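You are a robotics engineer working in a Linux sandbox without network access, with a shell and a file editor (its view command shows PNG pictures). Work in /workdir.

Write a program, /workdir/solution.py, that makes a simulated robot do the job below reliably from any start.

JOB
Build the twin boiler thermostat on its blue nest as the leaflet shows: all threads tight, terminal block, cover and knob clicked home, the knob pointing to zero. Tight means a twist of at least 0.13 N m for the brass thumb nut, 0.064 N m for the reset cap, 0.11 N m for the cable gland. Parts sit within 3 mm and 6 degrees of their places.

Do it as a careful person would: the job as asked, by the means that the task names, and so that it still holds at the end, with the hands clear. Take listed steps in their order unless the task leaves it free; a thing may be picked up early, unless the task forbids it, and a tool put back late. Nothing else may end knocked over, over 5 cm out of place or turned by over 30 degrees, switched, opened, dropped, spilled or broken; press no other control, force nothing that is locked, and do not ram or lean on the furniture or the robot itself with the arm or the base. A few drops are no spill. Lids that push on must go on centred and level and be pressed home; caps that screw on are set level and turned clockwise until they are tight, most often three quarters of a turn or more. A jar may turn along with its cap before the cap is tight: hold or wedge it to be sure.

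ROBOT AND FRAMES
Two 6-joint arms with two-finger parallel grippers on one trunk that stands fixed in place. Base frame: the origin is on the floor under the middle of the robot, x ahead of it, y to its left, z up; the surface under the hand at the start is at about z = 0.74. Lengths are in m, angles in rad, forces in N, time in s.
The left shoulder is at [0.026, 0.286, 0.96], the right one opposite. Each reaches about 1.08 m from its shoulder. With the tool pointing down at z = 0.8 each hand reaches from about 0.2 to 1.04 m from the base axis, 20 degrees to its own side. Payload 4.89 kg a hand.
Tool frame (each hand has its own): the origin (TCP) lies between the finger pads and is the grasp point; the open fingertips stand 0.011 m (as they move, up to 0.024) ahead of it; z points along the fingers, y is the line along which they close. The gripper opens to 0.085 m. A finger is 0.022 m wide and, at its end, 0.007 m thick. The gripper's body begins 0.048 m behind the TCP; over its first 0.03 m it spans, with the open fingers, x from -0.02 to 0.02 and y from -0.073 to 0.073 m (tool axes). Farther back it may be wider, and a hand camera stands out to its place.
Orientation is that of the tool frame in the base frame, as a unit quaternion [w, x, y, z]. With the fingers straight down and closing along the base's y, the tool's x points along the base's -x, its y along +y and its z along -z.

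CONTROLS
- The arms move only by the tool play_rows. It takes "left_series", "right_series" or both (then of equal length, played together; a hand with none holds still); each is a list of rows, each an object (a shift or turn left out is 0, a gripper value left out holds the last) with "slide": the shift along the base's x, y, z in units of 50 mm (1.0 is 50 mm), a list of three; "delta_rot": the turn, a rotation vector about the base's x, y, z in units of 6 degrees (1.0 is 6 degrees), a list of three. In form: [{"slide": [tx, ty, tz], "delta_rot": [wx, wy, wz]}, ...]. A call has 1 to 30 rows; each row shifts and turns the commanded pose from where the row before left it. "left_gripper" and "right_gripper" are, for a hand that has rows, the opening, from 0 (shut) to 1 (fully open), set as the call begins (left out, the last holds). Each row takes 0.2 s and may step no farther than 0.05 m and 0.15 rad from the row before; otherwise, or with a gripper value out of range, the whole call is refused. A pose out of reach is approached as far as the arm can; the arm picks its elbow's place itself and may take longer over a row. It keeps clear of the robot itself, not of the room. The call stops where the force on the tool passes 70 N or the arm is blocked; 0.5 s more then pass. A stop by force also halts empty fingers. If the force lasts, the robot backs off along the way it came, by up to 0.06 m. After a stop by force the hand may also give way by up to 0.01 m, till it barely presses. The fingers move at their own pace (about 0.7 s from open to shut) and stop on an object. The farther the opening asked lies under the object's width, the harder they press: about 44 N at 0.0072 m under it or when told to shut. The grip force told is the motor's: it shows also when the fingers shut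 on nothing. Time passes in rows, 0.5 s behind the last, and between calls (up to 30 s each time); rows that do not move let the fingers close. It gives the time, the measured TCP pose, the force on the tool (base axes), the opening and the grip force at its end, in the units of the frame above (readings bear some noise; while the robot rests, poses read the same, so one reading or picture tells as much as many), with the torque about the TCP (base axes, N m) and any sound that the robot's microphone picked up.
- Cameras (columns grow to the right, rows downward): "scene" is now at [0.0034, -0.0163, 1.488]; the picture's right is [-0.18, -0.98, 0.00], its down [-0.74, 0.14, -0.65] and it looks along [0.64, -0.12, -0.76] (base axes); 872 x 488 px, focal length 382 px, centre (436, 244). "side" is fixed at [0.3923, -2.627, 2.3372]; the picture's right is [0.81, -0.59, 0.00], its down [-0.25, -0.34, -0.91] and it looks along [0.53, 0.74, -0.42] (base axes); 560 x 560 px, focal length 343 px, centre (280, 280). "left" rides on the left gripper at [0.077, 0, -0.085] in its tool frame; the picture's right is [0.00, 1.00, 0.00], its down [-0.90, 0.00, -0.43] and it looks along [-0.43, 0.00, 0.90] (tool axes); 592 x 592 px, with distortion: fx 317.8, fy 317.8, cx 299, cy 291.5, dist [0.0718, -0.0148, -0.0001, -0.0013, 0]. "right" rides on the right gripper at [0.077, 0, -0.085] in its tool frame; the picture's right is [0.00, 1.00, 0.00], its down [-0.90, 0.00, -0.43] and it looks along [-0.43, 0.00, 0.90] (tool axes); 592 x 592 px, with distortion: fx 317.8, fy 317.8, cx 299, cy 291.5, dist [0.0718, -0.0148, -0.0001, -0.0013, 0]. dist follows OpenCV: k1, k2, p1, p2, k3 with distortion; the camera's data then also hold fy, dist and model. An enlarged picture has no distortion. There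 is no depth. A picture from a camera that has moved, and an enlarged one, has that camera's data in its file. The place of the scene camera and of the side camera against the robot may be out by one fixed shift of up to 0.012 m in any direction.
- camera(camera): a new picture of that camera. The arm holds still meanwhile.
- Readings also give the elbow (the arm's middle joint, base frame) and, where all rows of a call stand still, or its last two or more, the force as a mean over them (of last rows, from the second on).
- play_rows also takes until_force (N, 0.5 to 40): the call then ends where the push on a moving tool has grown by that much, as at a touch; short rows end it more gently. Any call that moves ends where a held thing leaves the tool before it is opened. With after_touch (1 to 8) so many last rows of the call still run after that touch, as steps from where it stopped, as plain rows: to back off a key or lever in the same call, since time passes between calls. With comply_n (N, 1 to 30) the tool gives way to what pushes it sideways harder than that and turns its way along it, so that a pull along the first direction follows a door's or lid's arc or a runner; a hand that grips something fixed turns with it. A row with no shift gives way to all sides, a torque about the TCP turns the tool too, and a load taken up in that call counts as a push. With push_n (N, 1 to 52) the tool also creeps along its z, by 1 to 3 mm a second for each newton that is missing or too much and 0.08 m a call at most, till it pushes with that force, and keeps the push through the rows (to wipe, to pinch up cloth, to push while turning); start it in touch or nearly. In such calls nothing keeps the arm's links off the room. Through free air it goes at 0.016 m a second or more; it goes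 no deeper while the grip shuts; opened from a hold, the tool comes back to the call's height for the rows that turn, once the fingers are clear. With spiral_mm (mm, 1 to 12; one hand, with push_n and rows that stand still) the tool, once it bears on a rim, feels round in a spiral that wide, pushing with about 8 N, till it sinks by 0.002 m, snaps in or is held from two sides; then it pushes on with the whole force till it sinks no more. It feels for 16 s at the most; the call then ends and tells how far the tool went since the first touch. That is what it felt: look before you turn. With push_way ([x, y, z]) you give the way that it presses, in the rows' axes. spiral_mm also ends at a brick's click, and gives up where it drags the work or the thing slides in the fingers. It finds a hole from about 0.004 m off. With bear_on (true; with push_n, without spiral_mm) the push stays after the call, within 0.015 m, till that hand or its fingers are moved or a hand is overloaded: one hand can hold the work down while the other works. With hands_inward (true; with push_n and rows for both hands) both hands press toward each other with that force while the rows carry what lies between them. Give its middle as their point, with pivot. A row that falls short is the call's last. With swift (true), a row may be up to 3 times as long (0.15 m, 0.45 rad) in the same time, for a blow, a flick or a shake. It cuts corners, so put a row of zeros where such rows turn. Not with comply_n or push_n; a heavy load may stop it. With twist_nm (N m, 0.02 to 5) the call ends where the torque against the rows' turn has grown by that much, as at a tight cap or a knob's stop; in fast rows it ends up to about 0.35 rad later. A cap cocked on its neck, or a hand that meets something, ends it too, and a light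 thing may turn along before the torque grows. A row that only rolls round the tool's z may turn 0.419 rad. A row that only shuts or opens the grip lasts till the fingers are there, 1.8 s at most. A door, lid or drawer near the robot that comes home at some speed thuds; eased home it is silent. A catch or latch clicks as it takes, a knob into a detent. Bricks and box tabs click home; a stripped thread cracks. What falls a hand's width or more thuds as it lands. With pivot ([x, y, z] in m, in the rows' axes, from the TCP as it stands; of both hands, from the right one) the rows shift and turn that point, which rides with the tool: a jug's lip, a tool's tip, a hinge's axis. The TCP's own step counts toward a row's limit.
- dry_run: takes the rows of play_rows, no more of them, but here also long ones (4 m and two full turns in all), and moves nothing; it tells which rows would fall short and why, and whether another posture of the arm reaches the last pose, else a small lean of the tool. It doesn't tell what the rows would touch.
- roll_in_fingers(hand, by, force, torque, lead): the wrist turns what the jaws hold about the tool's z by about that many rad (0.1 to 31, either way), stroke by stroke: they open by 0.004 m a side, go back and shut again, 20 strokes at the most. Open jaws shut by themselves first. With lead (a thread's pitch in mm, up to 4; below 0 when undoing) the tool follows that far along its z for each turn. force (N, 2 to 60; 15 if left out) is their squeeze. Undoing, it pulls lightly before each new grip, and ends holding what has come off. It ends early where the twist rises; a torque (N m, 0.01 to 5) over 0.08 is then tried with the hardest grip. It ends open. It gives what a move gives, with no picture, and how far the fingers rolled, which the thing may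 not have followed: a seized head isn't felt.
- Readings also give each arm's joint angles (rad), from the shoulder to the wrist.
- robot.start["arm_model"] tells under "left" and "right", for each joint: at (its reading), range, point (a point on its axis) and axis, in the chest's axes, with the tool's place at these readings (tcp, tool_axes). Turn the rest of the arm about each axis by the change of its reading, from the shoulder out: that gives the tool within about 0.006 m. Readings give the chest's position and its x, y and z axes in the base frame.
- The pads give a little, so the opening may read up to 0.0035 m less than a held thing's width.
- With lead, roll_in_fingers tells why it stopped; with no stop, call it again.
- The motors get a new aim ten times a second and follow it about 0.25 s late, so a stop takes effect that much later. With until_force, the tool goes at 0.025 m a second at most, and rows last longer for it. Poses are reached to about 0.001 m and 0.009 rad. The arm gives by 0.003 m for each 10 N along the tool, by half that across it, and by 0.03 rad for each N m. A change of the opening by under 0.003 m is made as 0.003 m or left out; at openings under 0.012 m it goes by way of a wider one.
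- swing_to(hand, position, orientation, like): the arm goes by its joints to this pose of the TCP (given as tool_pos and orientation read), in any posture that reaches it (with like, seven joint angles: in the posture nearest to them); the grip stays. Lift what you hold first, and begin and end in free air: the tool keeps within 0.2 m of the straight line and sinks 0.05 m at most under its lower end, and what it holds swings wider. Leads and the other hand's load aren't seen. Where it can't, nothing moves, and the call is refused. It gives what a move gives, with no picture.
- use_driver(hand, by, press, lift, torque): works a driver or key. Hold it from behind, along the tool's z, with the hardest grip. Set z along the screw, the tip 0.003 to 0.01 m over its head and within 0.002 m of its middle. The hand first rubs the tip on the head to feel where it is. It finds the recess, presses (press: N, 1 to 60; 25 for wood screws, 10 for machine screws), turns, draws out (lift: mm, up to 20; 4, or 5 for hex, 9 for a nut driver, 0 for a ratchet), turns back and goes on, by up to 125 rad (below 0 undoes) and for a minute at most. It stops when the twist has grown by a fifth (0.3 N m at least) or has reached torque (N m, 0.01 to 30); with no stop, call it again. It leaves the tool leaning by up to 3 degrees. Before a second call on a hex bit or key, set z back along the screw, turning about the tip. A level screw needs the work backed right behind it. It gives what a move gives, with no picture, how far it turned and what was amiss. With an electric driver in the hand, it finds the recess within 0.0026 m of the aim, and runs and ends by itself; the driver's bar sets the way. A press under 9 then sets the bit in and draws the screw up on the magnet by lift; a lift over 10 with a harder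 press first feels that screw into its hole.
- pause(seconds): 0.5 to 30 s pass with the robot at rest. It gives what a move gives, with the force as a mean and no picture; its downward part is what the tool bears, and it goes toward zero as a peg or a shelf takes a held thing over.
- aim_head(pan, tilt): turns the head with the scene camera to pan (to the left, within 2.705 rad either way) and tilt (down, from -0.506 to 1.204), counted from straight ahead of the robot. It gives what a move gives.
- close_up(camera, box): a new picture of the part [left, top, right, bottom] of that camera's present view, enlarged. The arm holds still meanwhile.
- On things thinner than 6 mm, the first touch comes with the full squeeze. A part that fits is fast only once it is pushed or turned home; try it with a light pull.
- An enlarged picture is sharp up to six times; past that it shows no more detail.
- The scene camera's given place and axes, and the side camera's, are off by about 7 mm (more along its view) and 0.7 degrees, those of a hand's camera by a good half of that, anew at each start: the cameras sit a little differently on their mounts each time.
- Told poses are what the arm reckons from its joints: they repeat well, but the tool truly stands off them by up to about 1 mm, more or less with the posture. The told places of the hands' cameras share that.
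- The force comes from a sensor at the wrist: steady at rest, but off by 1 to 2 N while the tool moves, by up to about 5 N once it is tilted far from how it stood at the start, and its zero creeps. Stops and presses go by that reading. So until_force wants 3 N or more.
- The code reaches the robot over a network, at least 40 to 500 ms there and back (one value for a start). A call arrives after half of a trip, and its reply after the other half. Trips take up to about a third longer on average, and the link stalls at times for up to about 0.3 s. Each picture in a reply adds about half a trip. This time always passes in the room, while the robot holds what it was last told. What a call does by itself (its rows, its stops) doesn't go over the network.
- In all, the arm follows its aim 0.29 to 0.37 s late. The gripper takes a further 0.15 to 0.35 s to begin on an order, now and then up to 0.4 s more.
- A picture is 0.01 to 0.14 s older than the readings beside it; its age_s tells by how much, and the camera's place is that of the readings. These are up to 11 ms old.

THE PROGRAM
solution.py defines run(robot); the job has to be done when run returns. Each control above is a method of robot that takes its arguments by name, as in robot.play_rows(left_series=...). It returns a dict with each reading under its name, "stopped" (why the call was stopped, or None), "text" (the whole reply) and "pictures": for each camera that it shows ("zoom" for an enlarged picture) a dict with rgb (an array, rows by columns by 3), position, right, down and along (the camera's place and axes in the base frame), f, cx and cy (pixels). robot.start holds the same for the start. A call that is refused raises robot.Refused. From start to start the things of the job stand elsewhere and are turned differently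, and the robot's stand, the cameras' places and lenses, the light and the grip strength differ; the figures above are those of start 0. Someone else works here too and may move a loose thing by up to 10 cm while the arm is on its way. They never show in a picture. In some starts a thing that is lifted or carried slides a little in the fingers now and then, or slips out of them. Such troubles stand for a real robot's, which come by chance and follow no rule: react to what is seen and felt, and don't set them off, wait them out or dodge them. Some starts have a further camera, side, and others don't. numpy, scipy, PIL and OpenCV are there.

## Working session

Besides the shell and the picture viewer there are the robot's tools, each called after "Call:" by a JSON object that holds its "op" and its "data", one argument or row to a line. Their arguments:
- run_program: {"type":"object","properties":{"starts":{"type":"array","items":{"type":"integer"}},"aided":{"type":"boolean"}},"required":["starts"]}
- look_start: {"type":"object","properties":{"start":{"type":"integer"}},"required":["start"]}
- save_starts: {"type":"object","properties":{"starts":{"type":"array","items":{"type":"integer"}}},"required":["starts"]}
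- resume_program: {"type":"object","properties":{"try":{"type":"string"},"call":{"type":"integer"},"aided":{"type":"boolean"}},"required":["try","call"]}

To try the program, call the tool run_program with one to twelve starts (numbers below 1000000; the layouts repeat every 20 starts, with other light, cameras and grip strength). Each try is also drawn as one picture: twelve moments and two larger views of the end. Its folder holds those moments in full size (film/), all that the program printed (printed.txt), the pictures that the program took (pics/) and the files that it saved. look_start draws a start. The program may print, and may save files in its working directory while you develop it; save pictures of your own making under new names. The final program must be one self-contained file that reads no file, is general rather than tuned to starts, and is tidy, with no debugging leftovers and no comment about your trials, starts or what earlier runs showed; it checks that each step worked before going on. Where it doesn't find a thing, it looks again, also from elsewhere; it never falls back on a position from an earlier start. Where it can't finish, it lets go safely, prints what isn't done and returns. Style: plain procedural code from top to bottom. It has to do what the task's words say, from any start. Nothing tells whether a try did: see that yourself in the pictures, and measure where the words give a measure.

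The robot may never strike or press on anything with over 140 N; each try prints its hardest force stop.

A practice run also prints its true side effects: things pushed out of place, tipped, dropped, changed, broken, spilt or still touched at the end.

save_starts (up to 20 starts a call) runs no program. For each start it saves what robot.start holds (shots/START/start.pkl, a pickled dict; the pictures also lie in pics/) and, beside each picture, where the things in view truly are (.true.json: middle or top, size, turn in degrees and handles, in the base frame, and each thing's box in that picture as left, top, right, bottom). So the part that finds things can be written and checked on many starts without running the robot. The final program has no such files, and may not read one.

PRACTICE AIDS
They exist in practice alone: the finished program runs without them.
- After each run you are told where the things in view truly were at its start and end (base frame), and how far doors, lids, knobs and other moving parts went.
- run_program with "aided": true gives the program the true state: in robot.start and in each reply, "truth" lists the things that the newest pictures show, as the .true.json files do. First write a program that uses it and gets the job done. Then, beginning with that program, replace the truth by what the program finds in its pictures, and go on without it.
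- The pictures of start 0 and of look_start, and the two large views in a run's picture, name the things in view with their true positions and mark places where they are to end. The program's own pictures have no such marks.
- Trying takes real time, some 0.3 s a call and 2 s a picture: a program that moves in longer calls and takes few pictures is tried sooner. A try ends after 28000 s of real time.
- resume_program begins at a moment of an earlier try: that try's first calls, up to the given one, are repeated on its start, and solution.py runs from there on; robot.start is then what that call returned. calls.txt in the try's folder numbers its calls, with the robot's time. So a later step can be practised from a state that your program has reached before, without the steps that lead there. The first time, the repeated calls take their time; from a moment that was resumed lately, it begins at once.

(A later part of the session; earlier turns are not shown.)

```bash
cd /workdir; cat src/10_geometry.py src/20_models.py src/25_kinds.py
```

```text
import cv2
import numpy as np
from functools import lru_cache
from itertools import product
from scipy.spatial import cKDTree
from scipy.spatial.transform import Rotation
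from types import SimpleNamespace

# ---------------------------------------------------------------- rigid motions

MM = 0.001
UP = np.array([0.0, 0.0, 1.0])


def unit(v):
    v = np.asarray(v, float)
    return v / np.maximum(np.linalg.norm(v, axis=-1, keepdims=True), 1e-12)


def turn(rotvec):
    return cv2.Rodrigues(np.asarray(rotvec, float))[0]


def rotvec(rot):
    return Rotation.from_matrix(rot).as_rotvec()


def frame(rot=None, pos=(0, 0, 0)):
    pose = np.eye(4)
    if rot is not None:
        pose[:3, :3] = rot
    pose[:3, 3] = pos
    return pose


def at(x=0.0, y=0.0, z=0.0, yaw=0.0):
    """A pose from millimetres and a turn about z."""
    return frame(turn([0, 0, yaw]), (x * MM, y * MM, z * MM))


def inverse(pose):
    return frame(pose[:3, :3].T, -pose[:3, :3].T @ pose[:3, 3])


def apply(pose, points):
    return np.asarray(points) @ pose[:3, :3].T + pose[:3, 3]


def shifted(pose, shift):
    return frame(pose[:3, :3], pose[:3, 3] + shift)


def twist(x):
    return frame(turn(x[3:6]), x[:3])


def angle(a, b):
    return float(np.arccos(np.clip(unit(a) @ unit(b), -1, 1)))


def aligning(a, b):
    """The least rotation that takes direction a to direction b."""
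    axis = np.cross(a, b)
    if np.linalg.norm(axis) < 1e-9:
        axis = np.cross(a, [0.6, 0.8, 0.0]) if abs(unit(a)[2]) > 0.5 else np.cross(a, UP)
    return turn(unit(axis) * angle(a, b))


# ---------------------------------------------------------------- shapes
# A shape is a union of stacks; a stack is a pile of convex polygons (given in mm).


def stack(rings, colour, solid=True):
    return SimpleNamespace(rings=np.array(rings, float) * MM, colour=colour, solid=solid)


def box(x0, x1, y0, y1, z0, z1, colour, bevel=0.0):
    def ring(z, inset):
        a, b, c, d = x0 + inset, x1 - inset, y0 + inset, y1 - inset
        if not bevel:
            return [(a, c, z), (b, c, z), (b, d, z), (a, d, z)]
        e = bevel - 0.6 * inset
        return [(a, c + e, z), (a + e, c, z), (b - e, c, z), (b, c + e, z),
                (b, d - e, z), (b - e, d, z), (a + e, d, z), (a, d - e, z)]
    levels = [(z0, bevel), (z0 + bevel, 0), (z1 - bevel, 0), (z1, bevel)] if bevel else [(z0, 0), (z1, 0)]
    return stack([ring(*level) for level in levels], colour)


def lathe(x, y, profile, colour, sides=None, solid=True):
    """A turned body from (radius, height) pairs; with sides, a prism with its corners at that radius."""
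    n = sides or (12 if max(r for r, _ in profile) < 4.9 else 24)
    grow = 1.0 if sides else 1.0 + (np.pi / n) ** 2 / 4
    steps = np.arange(n) * 2 * np.pi / n
    return stack([[(x + grow * r * np.cos(a), y + grow * r * np.sin(a), z) for a in steps] for r, z in profile],
                 colour, solid)


def rod(x, y, radius, z0, z1, colour, sides=None):
    return lathe(x, y, [(radius, z0), (radius, z1)], colour, sides)


def bore(x, y, radius, z0, z1):
    return lathe(x, y, [(radius, z0), (radius, z1)], None, solid=False)


def stack_normals(rings):
    following = np.roll(rings, -1, axis=1)
    return unit(np.cross(following[1:] - rings[:-1], rings[1:] - following[:-1]))


def stack_edges(part):
    """Ends of each edge and the normals of the two faces that meet in it."""
    rings, sides = part.rings, stack_normals(part.rings) * (1 if part.solid else -1)
    cap = np.tile(UP, (1, rings.shape[1], 1))
    faces = np.concatenate([-cap, sides, cap])
    edges = np.stack([rings, np.roll(rings, -1, axis=1), faces[:-1], faces[1:]], axis=2).reshape(-1, 4, 3)
    if not part.solid:
        return edges
    ribs = np.stack([rings[:-1], rings[1:], np.roll(sides, 1, axis=1), sides], axis=2).reshape(-1, 4, 3)
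    return np.concatenate([edges, ribs])


def stack_slabs(part):
    """The stack's convex layers as (bounding planes, corners, colour)."""
    slabs = []
    for low, high, normals in zip(part.rings, part.rings[1:], stack_normals(part.rings)):
        if high[0, 2] - low[0, 2] > 0.05 * MM:
            planes = np.tile([0.0, 0.0, 1.0, -high[0, 2]], (26, 1))
            planes[1] = [0.0, 0.0, -1.0, low[0, 2]]
            planes[2:2 + len(low)] = np.column_stack([normals, -np.sum(normals * low, axis=1)])
            slabs.append((planes, np.concatenate([low, high]), part.colour))
    return slabs


def stack_skin(part, step, rng):
    """Points strewn evenly over the stack's surface, with their normals."""
    rings = np.concatenate([np.broadcast_to(part.rings[:1].mean(axis=1), part.rings[:1].shape), part.rings,
                            np.broadcast_to(part.rings[-1:].mean(axis=1), part.rings[:1].shape)])
    following = np.roll(rings, -1, axis=1)
    corners = np.concatenate([np.stack([rings[:-1], following[:-1], following[1:]], axis=2),
                              np.stack([rings[:-1], following[1:], rings[1:]], axis=2)]).reshape(-1, 3, 3)
    normals = np.cross(corners[:, 1] - corners[:, 0], corners[:, 2] - corners[:, 0])
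    area = np.cumsum(np.linalg.norm(normals, axis=1) / 2)
    count = int(area[-1] / step ** 2) + 1
    chosen = np.searchsorted(area, (np.arange(count) + 0.5) * area[-1] / count)
    return np.einsum('nk,nkj->nj', rng.dirichlet([1, 1, 1], count), corners[chosen]), unit(normals[chosen])


def shape(step, *parts):
    """Edge samples, surface samples and convex layers of a model, sampled every step millimetres."""
    step *= MM
    edges = np.concatenate([stack_edges(part) for part in parts])
    length = np.linalg.norm(edges[:, 1] - edges[:, 0], axis=1)
    count = np.ceil(length / step + 1e-6).astype(int)
    index = np.repeat(np.arange(len(edges)), count)
    share = np.concatenate([(np.arange(n) + 0.5) / n for n in count])[:, None]
    planes, slabs, paints = zip(*[slab for part in parts if part.solid for slab in stack_slabs(part)])
    corners = np.concatenate(slabs)
    model = SimpleNamespace(
        step=step, index=index, share=share, low=corners.min(axis=0), high=corners.max(axis=0),
        points=edges[index, 0] * (1 - share) + edges[index, 1] * share,
        tangents=unit(edges[index, 1] - edges[index, 0]), faces=edges[index, 2:], weights=(length / count / step)[index],
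        sharp=np.sum(edges[index, 2] * edges[index, 3], axis=1) < 0.6,
        planes=np.array(planes), slabs=slabs, paints=paints, corners=corners, templates={},
        centres=np.array([c.mean(axis=0) for c in slabs]),
        radii=np.array([np.linalg.norm(c - c.mean(axis=0), axis=1).max() for c in slabs]))
    model.middle = (model.low + model.high) / 2
    model.radius = np.linalg.norm(corners - model.middle, axis=1).max()
    rng = np.random.default_rng(0)
    skins = [(*stack_skin(part, step, rng), part.colour) for part in parts if part.solid]
    skin, normals = np.concatenate([s[0] for s in skins]), np.concatenate([s[1] for s in skins])
    colours = np.concatenate([[s[2]] * len(s[0]) for s in skins])
    keep = clearance(model, skin + 0.2 * MM * normals, MM) > 0
    for part in parts:
        if not part.solid:
            low, high = part.rings[0].mean(axis=0), part.rings[-1].mean(axis=0)
            wide = np.linalg.norm(part.rings[0, 0] - low)
            keep &= (np.linalg.norm(skin[:, :2] - low[:2], axis=1) > wide) | (skin[:, 2] < low[2] - 0.1 * MM) \
                | (skin[:, 2] > high[2] + 0.1 * MM)
    model.skin, model.normals, model.colours = skin[keep], normals[keep], colours[keep]
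    model.cloud = np.concatenate([model.skin, model.points[model.sharp]])
    return model


def squared_distances(a, b):
    return np.sum(a * a, axis=1)[:, None] - 2 * a @ b.T + np.sum(b * b, axis=1)


def clearance(model, points, limit):
    """Distance of each point from the model, negative inside, at most limit."""
    result = np.full(len(points), limit, float)
    near = np.flatnonzero(np.all((points > model.low - limit) & (points < model.high + limit), axis=1))
    for some in np.array_split(near, len(near) // 2000 + 1):
        i, s = np.nonzero(squared_distances(points[some], model.centres) < (model.radii + limit) ** 2)
        planes = model.planes[s]
        depth = np.einsum('nkj,nj->nk', planes[..., :3], points[some[i]]) + planes[..., 3]
        np.minimum.at(result, some[i], depth.max(axis=1))
    return result


def hidden(model, points, eye, shrink=0.3 * MM):
    """Which points the model hides from the eye; all in the model's frame."""
    way = points - eye
    far = np.linalg.norm(way, axis=1)
    way /= far[:, None]
    centres = model.centres - eye
    along = way @ centres.T
    i, s = np.nonzero((np.sum(centres ** 2, axis=1) - along ** 2 < model.radii ** 2)
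                      & (along - model.radii < far[:, None]))
    outside = (model.planes[..., :3] @ eye + model.planes[..., 3] + shrink)[s]
    slope = np.einsum('nkj,nj->nk', model.planes[s, :, :3], way[i]) + 1e-12
    crossing = -outside / slope
    enter = np.where(slope < 0, crossing, 0).max(axis=1)
    leave = np.where(slope > 0, crossing, far[i, None]).min(axis=1)
    result = np.zeros(len(points), bool)
    result[i[enter < np.minimum(leave, far[i])]] = True
    return result


# ---------------------------------------------------------------- fixtures and parts, in millimetres


def peg(x, y, radius, z0, z1, colour):
    return lathe(x, y, [(radius, z0), (radius, z1 - radius), (radius / 2, z1)], colour)


def bolts(z, *places):
    return [part for x, y in places for part in (rod(x, y, 5, z, z + 0.8, 'steel'), rod(x, y, 3.9, z + 0.8, z + 3.6, 'steel'))]


def wedge(depth, height):
    return stack([[(-212, y, z), (212, y, z), (212, depth - y, z), (-212, depth - y, z)]
                  for y, z in ((0, 0), (0.53 * height, height))], 'paper')


def rest_block(inner, outer):
    return shape(2, box(-inner, inner, -7, 7, 0, 2.5, 'cream'), *bolts(2.5, (8 - inner, 0), (inner - 8, 0)),
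                 *[box(a, b, -18, 18, 0, 10, 'cream', 0.8) for a, b in ((-outer, -inner), (inner, outer))])


NEST = shape(2.5, box(-108.1, 108.1, -38.5, 38.5, 0, 8.2, 'blue', 0.8), box(-85.9, -62.1, -25.8, 25.8, 7, 72, 'blue', 0.8),
             box(38.1, 81.8, -25.8, 25.8, 7, 72, 'blue', 0.8), peg(-76, 17, 2.45, 72, 81, 'steel'),
             peg(50, -18, 2.45, 72, 81, 'steel'), *bolts(8, (-100, -28), (-100, 28), (100, -28), (100, 28)))
RACK = shape(2.5, box(-70, 70, -20.1, 20.1, 60.3, 72, 'cream'), bore(-35, 0, 4.8, 60.3, 72), bore(35, 0, 4.8, 60.3, 72),
             box(-70, -62, -20.1, 20.1, 0, 60.3, 'cream'), box(62, 70, -20.1, 20.1, 0, 60.3, 'cream'),
             box(-84, -70, -9, 9, 0, 2.6, 'steel'), box(70, 84, -9, 9, 0, 2.6, 'steel'), *bolts(2.6, (-78, 0), (78, 0)))
PIN_CUPS = shape(2, box(-18.2, 18.2, -50.2, 50.2, 0, 2.5, 'cream'), *[rod(0, y, 8.85, 2.5, 25, 'cream') for y in (-25, 25)],
                 *[bore(0, y, 2.85, 10, 25) for y in (-25, 25)], *bolts(2.5, (0, -43), (0, 43)))
GLAND_RING = shape(1.5, box(-13.2, 13.2, -26.2, 26.2, 0, 2.3, 'cream'), rod(0, 0, 10.8, 2.3, 10.7, 'cream'),
                   bore(0, 0, 6.1, 2.3, 10.7), *bolts(2.3, (0, -19), (0, 19)))
SPRING_PEGS = shape(2, box(-50.2, 50.2, -14.2, 14.2, 0, 2.8, 'cream'), *[peg(x, 0, 1.8, 2.8, 9.5, 'steel') for x in (-25, 25)],
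                    *bolts(2.8, (-42, 0), (42, 0)))
LEAFLET = shape(6, wedge(280, 262))
LEAFLET_FOOT = shape(4, wedge(40, 25), box(-240, 240, -25, 30, -1, 0, 'bench'))
LEAFLET_ROOM = shape(12, box(-230, 290, 200, 300, 0, 130, 'paper'), box(-230, 290, 250, 400, 0, 300, 'paper'))
BACK_PANEL = shape(12, box(-640, 640, 485, 500, 0, 700, 'cream'))
BENCH_FRONT = -0.21
WHOLE_BENCH = np.array([-0.62, BENCH_FRONT]), np.array([0.62, 0.4])
FIXTURES = {'nest': (NEST, at()), 'rack': (RACK, at(-235, 80)), 'pin cups': (PIN_CUPS, at(-385, -50)),
            'gland ring': (GLAND_RING, at(325, -125)), 'spring pegs': (SPRING_PEGS, at(215, -30)),
            'bridge rest': (rest_block(36, 44), at(10, -125)), 'chassis rest': (rest_block(56, 64), at(-235, -125))}

SWITCHES, POSTS = (-36, 12), (-72, 48)
CHASSIS = shape(
    2, box(-88, 88, -29, 29, 0, 4, 'steel'), bore(-76, 17, 2.7, 0, 4), bore(50, -18, 2.7, 0, 4),
    *[part for x in SWITCHES for part in (rod(x, 0, 9.4, 4, 7, 'steel'), bore(x, 0, 6.2, 6.8, 7))],
    *[rod(x + dx, y, 3.1, 4, 19.5, 'steel') for x in SWITCHES for dx in (-16, 16) for y in (-18, 18)],
    *[peg(x + dx, 18, 1.9, 19.5, 33.8, 'steel') for x in SWITCHES for dx in (-16, 16)],
    *[part for x in POSTS for part in (rod(x, 0, 3.85, 4, 54.2, 'steel'), peg(x, 0, 2.5, 54.2, 66, 'brass'))],
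    *[box(x - 0.8, x + 0.8, -15, 15, 4, 5, 'steel') for x in (61.4, 80.6)],
    *[box(x - 5, x + 5, y - 1.2, y + 1.2, 4, 8.5, 'steel') for x in (-64, 64) for y in (-24.8, 24.8)],
    *[box(x - 1.2, x + 1.2, -8, 8, 4, 8.5, 'steel') for x in (-83.8, 83.8)])
SENSOR = shape(1.5, lathe(0, 0, [(1.45, 0), (3.25, 2), (3.25, 39), (1, 42.9), (1, 58.7)], 'copper'),
               lathe(0, 0, [(2.45, 58.7), (3, 60.8), (3, 66.5)], 'brass'),
               rod(0, 0, 18.1, 66.5, 72.6, 'steel'), rod(0, 0, 13.65, 72.6, 73.1, 'steel'), rod(0, 0, 3.75, 73.1, 75.8, 'steel'))
DECK = shape(1.5, box(-22, 22, -24, 24, 0, 10, 'cream'), bore(0, 0, 2.9, 0, 10),
             *[part for s in (-1, 1) for part in (bore(16 * s, 18, 2.3, 0, 10), rod(16 * s, 0, 3.5, 10, 18.2, 'cream'),
                                                  box(11 * s - 3, 11 * s + 3, -22, -11, 10, 10.8, 'brass'),
                                                  rod(11 * s, -16.5, 2.5, 10.8, 11.4, 'dark'))],
             peg(-16, 0, 1.93, 18.2, 26, 'steel'), peg(16, 0, 1.93, 18.2, 31, 'green'))
PIN = shape(0.8, lathe(0, 0, [(1.2, 0), (2.45, 1.9), (2.45, 13.1)], 'red'), rod(0, 0, 5.8, 13.1, 20.8, 'red'))
BLADE = shape(1, box(-22, 22, -8.5, 8.5, 0, 1.3, 'copper'), box(-22, 22, -8.5, -7.1, 1.3, 8.2, 'copper'),
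              box(-22, 22, 7.1, 8.5, 1.3, 8.2, 'copper'), rod(0, 0, 2.7, 1.3, 2.6, 'steel'),
              bore(-16, 0, 2.8, 0, 1.3), bore(16, 0, 2.8, 0, 1.3))
SPRING = shape(0.8, rod(0, 0, 4.8, 0, 13.3, 'green'), bore(0, 0, 3.65, 0, 13.3))
TERMINAL = shape(1.2, box(-8, 8, -20, 20, 0, 15.6, 'blue', 1), *[rod(0, y, 3.3, 15.6, 16.2, 'dark') for y in (-15, -5, 5, 15)])
BRIDGE = shape(1.5, box(-70, 70, -15.6, 15.6, 0, 2.2, 'steel'), bore(-60, 0, 2.95, 0, 2.2), bore(60, 0, 2.95, 0, 2.2),
               box(-40, 40, -15.6, -13.6, 2.2, 8.3, 'steel'), box(-40, 40, 13.6, 15.6, 2.2, 8.3, 'steel'),
               rod(-24, 0, 5.85, 2.2, 7.8, 'brass', 6), peg(-24, 0, 2.9, 7.8, 37, 'brass'),
               rod(24, 0, 5.85, 2.2, 7.8, 'steel', 6), peg(24, 0, 2.85, 7.8, 30, 'red'))
NUT = shape(1, lathe(0, 0, [(8.7, 0), (9.9, 2), (9.9, 9), (9.5, 10.5)], 'brass'), bore(0, 0, 2.87, 0, 10.5))
COVER = shape(2.5, box(-88, 88, -29, 29, 69, 71.2, 'grey'), box(-88, 88, -29, -27, 0, 69, 'grey'), box(-88, 88, 27, 29, 0, 69, 'grey'),
              box(-88, -86, -27, 27, 0, 69, 'grey'), box(86, 88, -27, 27, 0, 69, 'grey'),
              rod(-36, 0, 15, 71.2, 73.6, 'grey'), bore(-36, 0, 4.3, 69, 73.6), rod(12, 0, 6.4, 71.2, 77, 'grey'),
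              bore(12, 0, 4, 69, 77), bore(65, 0, 5.9, 69, 71.2))
GLAND = shape(1, lathe(0, 0, [(4.4, 0), (5.4, 1.5), (5.4, 6)], 'white'), rod(0, 0, 12.6, 6, 11, 'white', 6),
              rod(0, 0, 8.9, 11, 14, 'white'), lathe(0, 0, [(11.4, 14), (11.4, 24.3), (8.5, 29.1)], 'white'),
              bore(0, 0, 4.4, 24.3, 29.1))
CAP = shape(1, rod(0, 0, 10.4, 0, 15.4, 'red'))
BEZEL = shape(1.2, rod(0, 0, 22, 0, 7.2, 'steel'), bore(0, 0, 15.5, 0, 7.2))
KNOB = shape(1.2, rod(0, 0, 14.15, 0, 20.9, 'dark'), box(1.9, 15, -1.3, 1.3, 20.7, 21.4, 'white'),
             box(13.5, 15, -1.3, 1.3, 1, 20.7, 'white'))


# ---------------------------------------------------------------- what is known about each kind of part


def tilted(degrees):
    """The direction, in a round part's frame, that points up when it leans by so much."""
    return np.sin(np.radians(degrees)), 0, np.cos(np.radians(degrees))


def pinch(width, x0, x1, z0, z1, aims=(0,), place=np.eye(4), makeshift=False):
    """Two faces that the pads can press on, across the y of place; aims are places along its x.
    A makeshift one only serves to get a part out of an awkward place."""
    x, z = np.meshgrid(np.linspace(x0, x1, int((x1 - x0) / 2) + 1), np.linspace(z0, z1, int(z1 - z0) + 2))
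    return SimpleNamespace(width=width, patch=np.column_stack([x.ravel(), 0 * x.ravel(), z.ravel()]), aims=aims, place=place,
                           makeshift=makeshift)


def kind_of(name, model, turns, mark, pinches, rests=((0, 0, 1),), lean=0.0, flips=(), stands=((0, 0, 1),), holders=()):
    """turns: in how many ways it is the same about its z. mark: colour, size and places of what gives it away in a picture.
    rests, lean: how it is likely to lie. flips: turns that look much alike. stands, holders: where it can be put down."""
    colour, size, *points = mark
    return SimpleNamespace(name=name, model=model, round=turns == ROUND, mark=(colour, size * MM, np.array(points) * MM),
                           turns=np.array([at(yaw=2 * np.pi * i / turns) for i in range(turns)]), pinches=pinches, grasps=None,
                           rests=unit(rests), lean=lean, flips=np.radians([(0, 0, 0), *flips]), stands=stands, holders=holders)


ROUND, END_FOR_END = 24, [(0, 0, 180)]
ACROSS, UPRIGHT_OR_SIDE = at(yaw=np.pi / 2), [(0, 0, 1), (1, 0, 0)]
OVER_THE_RIM = [frame(turn([side * np.pi / 2, 0, 0]), (0, 0, 35.6 * MM)) for side in (-1, 1)]
KINDS = {kind.name: kind for kind in (
    kind_of('terminal', TERMINAL, 2, ('blue', 14, (0, 0, 8)), [pinch(40, -7, 7, 1, 14.6), pinch(16, -19, 19, 1, 14.6, place=ACROSS)],
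            stands=UPRIGHT_OR_SIDE),
    kind_of('cap', CAP, ROUND, ('red', 16, (0, 0, 8)), [pinch(20.8, 0, 0, 0, 15)], stands=UPRIGHT_OR_SIDE),
    kind_of('blade', BLADE, 2, ('copper', 14, (0, 0, 3)), [pinch(17, -22, 22, 0, 8.2, (0, -12, 12)), pinch(44, -8, 8, 0, 8.2, place=ACROSS)],
            stands=[(0, 0, 1), (0, 1, 0)]),
    kind_of('pin', PIN, ROUND, ('red', 9, (0, 0, 16)), [pinch(11.6, 0, 0, 13.1, 20.8)], stands=[tilted(76)],
            holders=[('pin cups', at(0, y, 11.9)) for y in (-25, 25)]),
    kind_of('spring', SPRING, ROUND, ('green', 8, (0, 0, 7)), [pinch(9.6, 0, 0, 0, 13.3)],
            holders=[('spring pegs', at(x, 0, 2.8)) for x in (-25, 25)]),
    kind_of('nut', NUT, ROUND, ('brass', 14, (0, 0, 5)), [pinch(19.7, 0, 0, 1.5, 10.2)], stands=UPRIGHT_OR_SIDE),
    kind_of('chassis', CHASSIS, 1, ('brass', 5, (48, 0, 60)),
            [pinch(42.2, -20, -4, 4, 19.5, [-12]), pinch(7.7, 0, 0, 25, 54, place=at(48) @ ACROSS, makeshift=True)],
            lean=0.3, flips=END_FOR_END),
    kind_of('bridge', BRIDGE, 1, ('red', 6, (24, 0, 19)),
            [pinch(31.2, -40, 40, 0, 8.3, (0, -15, 15, -30, 30)), pinch(5.8, 0, 0, 10, 34, place=at(-24) @ ACROSS, makeshift=True)],
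            lean=0.6, flips=END_FOR_END),
    kind_of('cover', COVER, 1, ('grey', 45, (-40, 0, 36), (0, 0, 36), (40, 0, 36)),
            [pinch(58, -88, 88, 0, 71, (0, -30, 30, -55, 55)), *[pinch(71.2, -88, 88, 16, 29, (0, -30, 30), place) for place in OVER_THE_RIM]],
            rests=[(0, 1, 0), (0, -1, 0), (0, 0, 1)], flips=[(0, 0, 180), (180, 0, 0), (0, 180, 0)],
            stands=[(0, 0, 1), (1, 0, 0), (-1, 0, 0), (0, 1, 0), (0, -1, 0)]),
    kind_of('deck', DECK, 1, ('cream', 25, (0, 0, 7)), [pinch(48, -22, 22, 0, 10, (0, -10, 10)), pinch(44, -24, 24, 0, 10, (0, -10, 10), ACROSS)],
            lean=0.4, flips=END_FOR_END, stands=[(0, 0, 1), (0, 1, 0)]),
    kind_of('sensor', SENSOR, ROUND, ('copper', 5, (0, 0, 10), (0, 0, 21), (0, 0, 32)),
            [pinch(36, 0, 0, 66.5, 72.6), pinch(6.5, 0, 0, 18, 39, makeshift=True)],
            rests=[tilted(77)], lean=1.5, stands=[tilted(76.5)], holders=[('rack', at(x, 0, 5.5)) for x in (-35, 35)]),
    kind_of('gland', GLAND, ROUND, ('white', 18, (0, 0, 17)), [pinch(22.8, 0, 0, 14, 24.3)], rests=[tilted(91)], lean=0.7,
            flips=[(0, 0, 20), (0, 0, 40)], stands=[tilted(91), (0, 0, 1)], holders=[('gland ring', at(0, 0, 4.7))]),
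    kind_of('knob', KNOB, 1, ('dark', 22, (0, 0, 10)), [pinch(28.3, 0, 0, 0, 20.5, place=at(yaw=yaw)) for yaw in (0, -0.6, 0.6)],
            stands=[(0, 0, 1), (1, 0, 0), (-1, 0, 0)]),
    kind_of('bezel', BEZEL, ROUND, (None, 10, (0, 0, 4)), [pinch(44, 0, 0, 0, 7.2)]))}

# The leaflet's steps: the kind of part and its seat in the frame of the chassis, which lies on the nest's towers.
ON_NEST = at(0, 0, 72)
STEPS = [('chassis', at()),
         *[('sensor', at(x, 0, -59.5)) for x in SWITCHES],
         *[('deck', at(x, 0, 19.5)) for x in SWITCHES],
         *[('pin', at(x, 0, 17.3)) for x in SWITCHES],
         *[('blade', at(x, 0, 38)) for x in SWITCHES],
         *[('spring', at(x + 16, 0, 39.5)) for x in SWITCHES],
         ('terminal', at(71, 0, 4)),
         ('bridge', at(-12, 0, 54.2)),
         *[('nut', at(x, 0, 56.8)) for x in POSTS],
         ('cover', at(0, 0, 4)),
         ('gland', at(65, 0, 69.2)),
         ('cap', at(12, 0, 75.2)),
         ('bezel', at(-36, 0, 75.2)),
         ('knob', at(-36, 0, 77.6, np.pi))]

# Threads: turns, pitch (mm) and the twist that counts as tight (N m). Clicks: how high (mm) the part stands before it is pressed.
THREADS = {'nut': (6, 0.8, 0.13), 'gland': (3, 1.2, 0.11), 'cap': (3, 1.0, 0.064)}
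CLICKS = {'terminal': 2.6, 'cover': 0.6, 'knob': 2.8}
```

```bash
cd /workdir; cat src/30_edges.py src/40_arm.py
```

```text
# ---------------------------------------------------------------- fitting models to the edges in pictures


def make_view(picture, camera):
    told = frame(np.column_stack([picture['right'], picture['down'], picture['along']]), picture['position'])
    return SimpleNamespace(rgb=picture['rgb'], f=picture['f'], centre=np.array([picture['cx'], picture['cy']]) - 0.5,
                           told=told, camera=camera, blockers=[], cache={}, whole=None)


def eye_pose(view):
    return view.told @ MOUNT_ERROR[view.camera]


def pixels(view, local):
    """Pixel places of points given in the camera's frame."""
    return view.centre + view.f * local[..., :2] / np.maximum(local[..., 2:], 1e-3)


def inside(view, uv, margin=2.0):
    return np.all((uv > margin) & (uv < np.array(view.rgb.shape[1::-1]) - 1 - margin), axis=-1)


def lookup(image, uv):
    return cv2.remap(image, np.ascontiguousarray(uv, np.float32), None, cv2.INTER_LINEAR,
                     borderMode=cv2.BORDER_REPLICATE)


def gradients(rgb, blur):
    """Per pixel, the colour change as a structure tensor (xx - yy, 2 xy, xx + yy), in grey levels per edge."""
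    soft, mean = cv2.GaussianBlur(rgb.astype(np.float32), (0, 0), blur), np.full(3, 1 / 3, np.float32)
    gain = float(np.hypot(blur, 1.0) * 2.5 / 8) ** 2 * 110 / (soft @ mean + 30)
    gx, gy = (cv2.Sobel(soft, cv2.CV_32F, i, 1 - i) for i in (1, 0))
    xx, yy, xy = (a * b @ mean * gain for a, b in ((gx, gx), (gy, gy), (gx, gy)))
    return cv2.merge([xx - yy, 2 * xy, xx + yy])


def gradients_at(view, blur, uv):
    """The gradients at these pixel places, worked out on the piece of the picture that holds them."""
    left, top = np.maximum(uv.min(axis=(0, 1)) - 3 * blur - 2, 0).astype(int)
    right, bottom = (uv.max(axis=(0, 1)) + 3 * blur + 4).astype(int)
    return lookup(gradients(view.rgb[top:bottom, left:right], blur), uv - (left, top))


def screened(view, model, pose, points, others):
    """Which of the model's points are hidden by itself, by the gripper or by the other things."""
    eye, world, result = eye_pose(view)[:3, 3], apply(pose, points), np.zeros(len(points), bool)
    middle = apply(pose, model.middle) - eye
    for other, place in [(model, pose), *view.blockers, *others]:
        centre = place[:3, :3] @ other.middle + place[:3, 3] - eye
        apart = centre - middle * min(max(centre @ middle / (middle @ middle), 0), 1)
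        if apart @ apart < (other.radius + model.radius) ** 2 and not result.all():
            back = inverse(place)
            result[~result] = hidden(other, apply(back, world[~result]), apply(back, eye))
    return result


def unblocked(view, model, pose, points, others):
    """Which of the model's points lie in the picture and are hidden by nothing."""
    seen = inside(view, pixels(view, apply(inverse(eye_pose(view)) @ pose, points)))
    seen[seen] = ~screened(view, model, pose, points[seen], others)
    return seen


def facing_edges(model, eye):
    """The edge samples that are an outline or a sharp crease as seen from the eye (in the model's frame)."""
    front = np.einsum('nkj,nj->nk', model.faces, eye - model.points) > 0
    return np.flatnonzero((front[:, 0] != front[:, 1]) | (model.sharp & front[:, 0]))


def edge_normals(view, local, points, tangents):
    uv = pixels(view, apply(local, points))
    along = (pixels(view, apply(local, points + 0.1 * MM * tangents)) - uv) / (0.1 * MM)
    return uv, unit(along[:, ::-1] * [1, -1]), np.linalg.norm(along, axis=1)


def match_edges(view, model, pose, reach, others=()):
    """For each visible edge sample, the picture's edges that lie within reach across it."""
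    local = inverse(eye_pose(view)) @ pose
    chosen = facing_edges(model, inverse(local)[:3, 3])
    full = model.weights[chosen].sum()
    chosen = chosen[unblocked(view, model, pose, model.points[chosen], others)]
    if len(chosen) < 8:
        return None
    points = model.points[chosen]
    uv, normals, stretch = edge_normals(view, local, points, model.tangents[chosen])
    scale = view.f / apply(local, model.middle)[2]
    step = max(reach * scale / 12, 0.4)
    offsets = np.arange(-13, 14) * step
    tensor = gradients_at(view, 0.8 if step < 0.9 else 1.5 if step < 2 else 3.0, uv[:, None] + offsets[None, :, None] * normals[:, None])
    across = tensor[..., 0] * (normals[:, :1] ** 2 - normals[:, 1:] ** 2) + tensor[..., 1] * 2 * normals[:, :1] * normals[:, 1:]
    profile = np.sqrt(np.maximum(1.8 * across - 0.8 * tensor[..., 2], 0))
    before, middle, after = profile[:, :-2], profile[:, 1:-1], profile[:, 2:]
    peaks = np.where((middle >= before) & (middle > after), middle, 0)
    places = offsets[1:-1] + step * np.clip(0.5 * (after - before) / np.maximum(2 * middle - before - after, 1e-6), -0.5, 0.5)
    best = np.argsort(-peaks, axis=1)[:, :4]
    peaks = np.take_along_axis(peaks, best, axis=1)
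    return SimpleNamespace(
        view=view, chosen=chosen, full=full, points=points, normals=normals, scale=scale,
        targets=np.sum(uv * normals, axis=1)[:, None] + np.take_along_axis(places, best, axis=1),
        strength=peaks ** 2 / (peaks ** 2 + 12.0 ** 2) * (0.5 + 0.5 * peaks / (peaks[:, :1] + 1e-6)),
        weights=model.weights[chosen] * np.minimum(stretch / scale, 1))


def across_edges(match, local):
    return np.sum(pixels(match.view, apply(local, match.points)) * match.normals, axis=1)


def assign(match, now, width):
    """Soft assignment of samples to picture edges: the pull on each (m) and how far it is to be trusted."""
    off = (match.targets - now[:, None]) / match.scale
    liking = match.strength * np.exp(-0.5 * (off / max(width, 0.8 / match.scale)) ** 2)
    total = liking.sum(axis=1)
    return (liking * off).sum(axis=1) / (total + 1e-9), match.weights * total / (total + 0.25), liking.max(axis=1)


def solve(matches, locate, x, spread, width):
    """Gauss-Newton on x, where locate(x, match) is the model's pose in that match's camera and x is about zero +- spread."""
    now = [across_edges(m, locate(x, m)) for m in matches]
    slopes = [np.column_stack([across_edges(m, locate(x + 1e-5 * e, m)) - base for e in np.eye(len(x))]) / (1e-5 * m.scale)
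              for m, base in zip(matches, now)]
    change = np.zeros(len(x))
    for share in (1.0, 0.8, 0.65, 0.5, 0.5):
        lhs, rhs = np.diag(1 / spread ** 2), -(x + change) / spread ** 2
        for match, base, slope in zip(matches, now, slopes):
            pull, trust, _ = assign(match, base + slope @ change * match.scale, width * share)
            trust = trust * min(0.25, 40 / match.weights.sum()) / max(0.25 * MM, width * share, 1 / match.scale) ** 2
            lhs += slope.T @ (slope * trust[:, None])
            rhs += slope.T @ (pull * trust)
        change += np.linalg.solve(lhs, rhs)
    return x + change


def edge_score(matches, locate, width=0.4 * MM):
    """The share of the visible edges that the pictures bear out."""
    found = sum(m.weights @ assign(m, across_edges(m, locate(m)), width)[2] for m in matches)
    return found / max(sum(m.weights.sum() for m in matches), 0.3 * matches[0].full)


def fit_group(things, pivot, views, reach, spread, others=()):
    """The motion that brings rigidly joined things onto the pictures' edges, and how well they then agree.
    spread holds the doubt in their given poses, along and about the pivot's axes."""
    spread, x, tails = np.asarray(spread, float), np.zeros(6), [inverse(pivot) @ pose for _, pose in things]

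    def locate(values, match):
        return match.head @ twist(values) @ match.tail

    while True:
        moved, matches = [(model, pivot @ twist(x) @ tail) for (model, _), tail in zip(things, tails)], []
        for view, (i, (model, pose)) in product(views, enumerate(moved)):
            match = match_edges(view, model, pose, reach, [*others, *moved[:i], *moved[i + 1:]])
            if match:
                match.head, match.tail = inverse(eye_pose(view)) @ pivot, tails[i]
                matches.append(match)
        if not matches:
            return np.eye(4), 0.0
        x = solve(matches, locate, x, spread, reach / 2.2)
        if reach < 0.8 * MM:
            return pivot @ twist(x) @ inverse(pivot), edge_score(matches, lambda m: locate(x, m))
        reach /= 2


def fit_pose(model, pose, views, reach, spread, others=()):
    """A pose refined on the pictures' edges, and how well they bear it out."""
    motion, score = fit_group([(model, pose)], frame(pos=apply(pose, model.middle)), views, reach, spread, others)
    return motion @ pose, score


# ---------------------------------------------------------------- the arms

SIDE = {'left': 1, 'right': -1}
UPPER_ARM, FOREARM, WRIST_OFFSET, WRIST_DROP, TOOL_LENGTH = 0.425, 0.392, 0.134, 0.1, 0.242
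ARM_RADIUS, FULL_GAP = 0.06, 85.0
DOWN = np.diag([-1.0, 1.0, -1.0])
CAMERA_MOUNT = frame(turn([0, -np.radians(25.5), 0]) @ turn([0, 0, np.pi / 2]), (0.077, 0, -0.085))
MOUNT_ERROR = {'scene': np.eye(4), 'left': np.eye(4), 'right': np.eye(4)}

cell = SimpleNamespace(robot=None, reading={}, sounds=[], doubts=[], table=0.74, nest=None, fixtures={}, walls=[], parts=[],
                       held=None, working='right', looks=0,
                       drift={hand: np.zeros(3) for hand in SIDE}, offset={hand: np.zeros(3) for hand in SIDE})


def arm_base(hand):
    return np.array([0.06, 0.42 * SIDE[hand], 0.96])


def dot(a, b):
    return np.sum(a * b, axis=-1)


def posture(hand, tools):
    """For a stack of tool poses: joint angles, whether the arm gets there, and balls that cover its forearm and wrist."""
    side, x, z = SIDE[hand], tools[:, :3, 0], tools[:, :3, 2]
    wrist = tools[:, :3, 3] - TOOL_LENGTH * z - arm_base(hand)
    reach = np.hypot(wrist[:, 0], wrist[:, 1])
    pan = np.arctan2(wrist[:, 1], wrist[:, 0]) + side * np.arcsin(np.minimum(WRIST_OFFSET / reach, 1))
    out = np.column_stack([np.cos(pan), np.sin(pan), 0 * pan])
    across = np.cross(UP, out)
    drop = unit(np.cross(z, across))
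    knuckle = wrist - WRIST_DROP * drop
    bend = (dot(knuckle, out) ** 2 + knuckle[:, 2] ** 2 - UPPER_ARM ** 2 - FOREARM ** 2) / (2 * UPPER_ARM * FOREARM)
    elbow = np.arccos(np.clip(bend, -1, 1))
    lift = np.arctan2(dot(knuckle, out), knuckle[:, 2]) - np.arctan2(FOREARM * np.sin(elbow), UPPER_ARM + FOREARM * np.cos(elbow))
    pitch, lean = np.arctan2(-drop[:, 2], dot(drop, out)), np.arcsin(np.clip(dot(z, across), -1, 1))
    roll = np.arctan2(dot(np.cross(-drop, x), z), -dot(drop, x))
    able = (bend < 0.975) & (elbow < 2.76) & (reach > 0.25) & (np.abs(roll) < 2.9) & (np.abs(lean) < 1.15) & (np.abs(pitch) < 1.35)
    forearm = out * np.sin(lift + elbow)[:, None] + UP * np.cos(lift + elbow)[:, None]
    balls = [wrist + k * z for k in (-0.01, 0.04, 0.08)] + [knuckle + k * side * across for k in (0, 0.06, 0.135)] \
        + [knuckle + 0.127 * side * across - k * forearm for k in (0.08, 0.16, 0.24)] + [(wrist + knuckle) / 2]
    return np.column_stack([pan, lift, elbow, pitch, lean, roll]), able, np.stack(balls, axis=1) + arm_base(hand)


def tool_axes(joints):
    """The tool's orientations for a stack of joint angles."""
    angles = np.column_stack([joints[:, 0], joints[:, 3], joints[:, 4], -joints[:, 5]])
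    return (Rotation.from_euler('ZYX', angles[:, :3]) * Rotation.from_euler('z', angles[:, 3:])).as_matrix() @ DOWN


def fingertip(gap):
    """How far the fingertips stand ahead of the tool's origin at this opening (mm)."""
    return np.sqrt(57.15 ** 2 - (gap / 2 - 6) ** 2) - 32.95


def gripper_boxes(gap, closed=None):
    """Boxes (x0, x1, y0, y1, z0, z1 in mm) over one half of the gripper, as it closes from gap to closed."""
    closed = gap if closed is None else closed
    inner, outer, tip = closed / 2, gap / 2, max(fingertip(gap), fingertip(closed))
    return np.array([[-11, 11, inner, outer + 7.5, tip - 40, tip],
                     [-8, 8, inner + 7, outer + 14, tip - 40, tip - 5.5],
                     [-15, 15, max(inner - 2, 0), outer + 23, tip - 54, tip - 36],
                     [-19.5, 19.5, max(inner - 12, 0), min(outer + 38, 74), -60, tip - 44],
                     [-15, 15, 20, min(outer + 54, 75), -60, tip - 56],
                     [-20, 20, 0, 75, -102, -48],
                     [-38, 38, 0, 38, -150, -98],
                     [-58, -35, 0, 22, -120, -82],
                     [30, 66, 0, 12, -140, -100],
                     [64, 99, 0, 17, -122, -84]])


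@lru_cache(maxsize=None)
def gripper_shape(gap, count=None):
    return shape(16, *[box(x0, x1, *sorted((s * y0, s * y1)), z0, z1, 'dark')
                       for x0, x1, y0, y1, z0, z1 in gripper_boxes(gap)[:count] for s in (-1, 1)])


def order(name, **arguments):
    """One call to the robot; its readings and sounds are kept."""
    reply = getattr(cell.robot, name)(**arguments)
    cell.reading.update(reply)
    cell.sounds.append(str(reply.get('heard', '')))
    return reply


def tool(hand):
    """The tool's pose, brought in line with the place last told for its camera."""
    w, x, y, z = cell.reading[hand + '_orientation']
    return frame(Rotation.from_quat([x, y, z, w]).as_matrix(), cell.reading[hand + '_tool_pos'] + cell.drift[hand])


def finger_gap(hand):
    return cell.reading[hand + '_finger_gap'] / MM


def play(hand, poses, gap=None, **options):
    """Take the tool through these poses, one to a row. Tells whether it got to the last."""
    poses = [tool(hand)] + list(poses)
    rows = [{'slide': ((b[:3, 3] - a[:3, 3]) / 0.05).tolist(),
             'delta_rot': (np.degrees(rotvec(b[:3, :3] @ a[:3, :3].T)) / 6).tolist()} for a, b in zip(poses, poses[1:])]
    if gap is not None:
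        options[hand + '_gripper'] = float(np.clip(gap / FULL_GAP, 0, 1))
    for first in range(0, len(rows), 30):
        stopped = order('play_rows', **{hand + '_series': rows[first:first + 30]}, **options)['stopped']
        error = inverse(poses[min(first + 30, len(rows))]) @ tool(hand)
        if stopped or np.linalg.norm(error[:3, 3]) > 5 * MM or np.linalg.norm(rotvec(error[:3, :3])) > 0.06:
            return False
    return True


def line(start, goal, step=0.045):
    shift, swing = goal[:3, 3] - start[:3, 3], rotvec(goal[:3, :3] @ start[:3, :3].T)
    count = int(max(np.linalg.norm(shift) / step, np.linalg.norm(swing) / 0.14)) + 1
    return [frame(turn(swing * k) @ start[:3, :3], start[:3, 3] + shift * k) for k in np.arange(1, count + 1) / count]


def move(hand, goal, step=0.045, gap=None, **options):
    return play(hand, line(tool(hand), goal, step), gap, **options)


def set_gap(hand, gap):
    return play(hand, [tool(hand)], gap)


# ---------------------------------------------------------------- travelling over the bench

GRID, GRID_CORNER, GRID_SIZE = 0.005, np.array([-0.2, -1.4]), np.array([400, 560])
LOWEST_FLIGHT = 0.075


def obstacles(*ignored):
    """Everything known to stand on the bench, as (model, pose) pairs."""
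    loose = [(part.kind.model, part.pose) for part in cell.parts
             if part.pose is not None and part is not cell.held and not any(part is other for other in ignored)]
    return list(cell.fixtures.values()) + cell.walls + loose


def grid_index(points):
    index = np.clip(((points[..., :2] - GRID_CORNER) / GRID).astype(int), 0, GRID_SIZE - 1)
    return index[..., 0], index[..., 1]


def widened(heights, width):
    size = 2 * round(width / GRID) + 1
    return cv2.dilate(heights, cv2.getStructuringElement(cv2.MORPH_ELLIPSE, (size, size)))


def skylines(things, margin):
    """Height maps of these things: one widened by the margin for the hand, one rounded off as well for the arm's balls."""
    heights, radius = np.full(GRID_SIZE, cell.table, np.float32), margin + ARM_RADIUS
    for model, pose in things:
        points = apply(pose, model.cloud)
        np.maximum.at(heights, grid_index(points), points[:, 2])
    rounded = [widened(heights, wide * radius) - low * radius for wide, low in ((0.6, 0), (0.8, 0.2), (0.92, 0.4), (1, 0.6))]
    return widened(heights, margin), np.max(rounded, axis=0)


def hand_points(hand, gap):
    """Points over the gripper and what it holds, in the tool's frame."""
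    points = gripper_shape(round(gap)).cloud
    if cell.held is not None and cell.held.hand == hand:
        cloud = cell.held.kind.model.cloud
        points = np.concatenate([points, apply(cell.held.in_hand, cloud[::len(cloud) // 300 + 1])])
    return points


def lift_needed(hand, poses, points, maps, margin, floor):
    """How far each pose has to rise to clear the height maps by the margin and stay above the floor."""
    balls = posture(hand, poses)[2]
    world = points @ poses[:, :3, :3].transpose(0, 2, 1) + poses[:, None, :3, 3]
    for_hand = np.maximum(maps[0][grid_index(world)] + margin, floor) - world[..., 2]
    for_arm = maps[1][grid_index(balls)] + margin + ARM_RADIUS - balls[..., 2]
    return np.maximum(np.maximum(for_hand.max(axis=1), for_arm.max(axis=1)), 0)


def sweep(hand, start, goal):
    """Poses close together along a straight line, with the wrist's joints turning evenly."""
    first, last = posture(hand, np.array([start, goal]))[0]
    count = int(max(np.linalg.norm(goal[:3, 3] - start[:3, 3]) / 0.012, np.abs(last - first)[[0, 3, 4, 5]].sum() / 0.04)) + 2
    share = np.linspace(0, 1, count)[:, None]
    poses = np.tile(np.eye(4), (count, 1, 1))
    poses[:, :3, :3] = tool_axes(first + share * (last - first))
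    poses[:, :3, 3] = start[:3, 3] + share * (goal[:3, 3] - start[:3, 3])
    return poses


def arch(heights):
    """The lowest profile over these heights that has no dip."""
    return np.minimum(np.maximum.accumulate(heights), np.maximum.accumulate(heights[::-1])[::-1])


def in_rows(poses, step):
    """Thin dense poses out to rows that gather speed and slow down again."""
    turns = np.einsum('nij,nij->n', poses[1:, :3, :3], poses[:-1, :3, :3])
    effort = np.maximum(np.linalg.norm(np.diff(poses[:, :3, 3], axis=0), axis=1) / step,
                        np.arccos(np.clip((turns - 1) / 2, -1, 1)) / 0.14)
    done = np.concatenate([[0], np.cumsum(effort + 1e-9)])
    steps = np.ones(int(done[-1]) + 2)
    steps[[0, -1]] = 0.5
    rows = []
    for place in np.interp(np.cumsum(steps) / steps.sum() * done[-1], done, np.arange(len(poses))):
        index = min(int(place), len(poses) - 2)
        a, b, share = poses[index], poses[index + 1], place - index
        rows.append(frame(turn(share * rotvec(b[:3, :3] @ a[:3, :3].T)) @ a[:3, :3], a[:3, 3] + share * (b[:3, 3] - a[:3, 3])))
    return rows


def route(hand, start, goal, gap):
    """Rows up from start, over everything on the bench, and down to goal; None if there is no way."""
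    maps, points = skylines(obstacles(), 0.02), hand_points(hand, gap)
    middle = (start[:3, 3] + goal[:3, 3]) / 2
    nearer = middle - 0.15 * unit((middle - arm_base(hand)) * [1, 1, 0])
    detours = ([], [frame(start[:3, :3], goal[:3, 3])], [frame(goal[:3, :3], start[:3, 3])],
               [frame(start[:3, :3], nearer), frame(goal[:3, :3], nearer)])
    ways = []
    for detour in detours:
        stops = [start, *detour, goal]
        poses = np.concatenate([sweep(hand, a, b) for a, b in zip(stops, stops[1:])])
        poses[:, 2, 3] = arch(poses[:, 2, 3] + lift_needed(hand, poses, points, maps, 0.02, cell.table + LOWEST_FLIGHT))
        joints, able, _ = posture(hand, poses)
        if (able | (joints[:, 2] > 0.15) & (joints[:, 2] < 2.8) & (np.abs(joints[:, 5]) < 3)).all():
            rows = in_rows(np.concatenate([[start], poses, [goal]]), 0.046)
            ways.append((len(rows) + 60 * poses[:, 2, 3].max(), rows))
            if poses[:, 2, 3].max() < max(start[2, 3], goal[2, 3], cell.table + 0.15) + 0.03:
                break
    return min(ways, key=lambda way: way[0])[1] if ways else None


def park_pose(hand):
    return frame(DOWN, (0.42, 0.62 * SIDE[hand], 1.1))


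def travel(hand, goal, gap=None):
    """Bring a hand to goal through free air, with the other hand out of its way. Tells whether it got there."""
    if cell.working not in (None, hand):
        idle, cell.working = cell.working, None
        if not travel(idle, park_pose(idle)) and not travel(idle, park_pose(idle)):
            return False
    cell.working = hand
    rows = route(hand, tool(hand), goal, max(finger_gap(hand), gap or 0))
    return rows is not None and play(hand, rows, gap)


# ---------------------------------------------------------------- taking pictures


def hand_picture(hand, column, row, half):
    """An enlarged picture of the hand camera's view around this pixel."""
    half = np.clip(half, 49.5, 296)
    column, row = np.clip([column, row], half, 592 - half)
    reply = order('close_up', camera=hand, box=[float(v) for v in (column - half, row - half, column + half, row + half)])
    view = make_view(reply['pictures']['zoom'], hand)
    view.told = shifted(view.told, cell.offset[hand])
    view.tool = view.told @ inverse(CAMERA_MOUNT)
    cell.drift[hand] = cell.drift[hand] + view.tool[:3, 3] - tool(hand)[:3, 3]
    view.blockers = [(gripper_shape(round(finger_gap(hand)), 6), view.tool)]
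    if cell.held is not None and cell.held.hand == hand:
        view.blockers.append((cell.held.kind.model, view.tool @ cell.held.in_hand))
    return view


def picture_of(hand, points, margin):
    """An enlarged picture that holds these points and a margin around them."""
    local = apply(inverse(tool(hand) @ CAMERA_MOUNT @ MOUNT_ERROR[hand]), points)
    depth = np.maximum(local[:, 2:], 0.02)
    slopes = np.clip(local[:, :2] / depth, -1, 1)
    uv = (299, 291.5) + 317.8 * slopes * (1 + 0.065 * np.sum(slopes ** 2, axis=1, keepdims=True))
    low, high = (uv - 317.8 * margin / depth).min(axis=0), (uv + 317.8 * margin / depth).max(axis=0)
    return hand_picture(hand, *(low + high) / 2, (high - low).max() / 2)


def viewpoint(hand, target, distance, heading, slant):
    """The tool pose whose camera sees target from that distance, looking along heading, slant away from straight down."""
    sight = turn([0, 0, heading]) @ [np.sin(slant), 0, -np.cos(slant)]
    right = turn([0, 0, heading]) @ [0, -1, 0]
    axes = np.column_stack([right, np.cross(sight, right), sight]) @ turn([-0.26, 0, 0])
    return frame(axes, target - distance * sight) @ inverse(CAMERA_MOUNT)


def good_viewpoint(hand, target, distance, heading, slant):
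    """The first of some viewpoints near the one asked for that the arm gets to without touching anything."""
    changes = [(1, 0, 0, 0), (1, 0, -0.17, 0), (1.15, 0, -0.17, 0), (1, 0.45, -0.1, 0), (1, -0.45, -0.1, 0), (0.88, 0, -0.17, 0),
               (1, 0, -0.17, 0.08), (1, 0.45, -0.1, 0.08), (1, -0.45, -0.1, 0.08), (1.3, 0, -0.3, 0)]
    home = unit((arm_base(hand) - target) * [1, 1, 0])
    poses = np.array([viewpoint(hand, target + nearer * home, distance * scale, heading + swing, slant + tip)
                      for scale, swing, tip, nearer in changes])
    clear = lift_needed(hand, poses, hand_points(hand, FULL_GAP), skylines(obstacles(), 0.02), 0.02, cell.table + LOWEST_FLIGHT) == 0
    good = np.flatnonzero(posture(hand, poses)[1] & clear)
    return poses[good[0]] if len(good) else None
```

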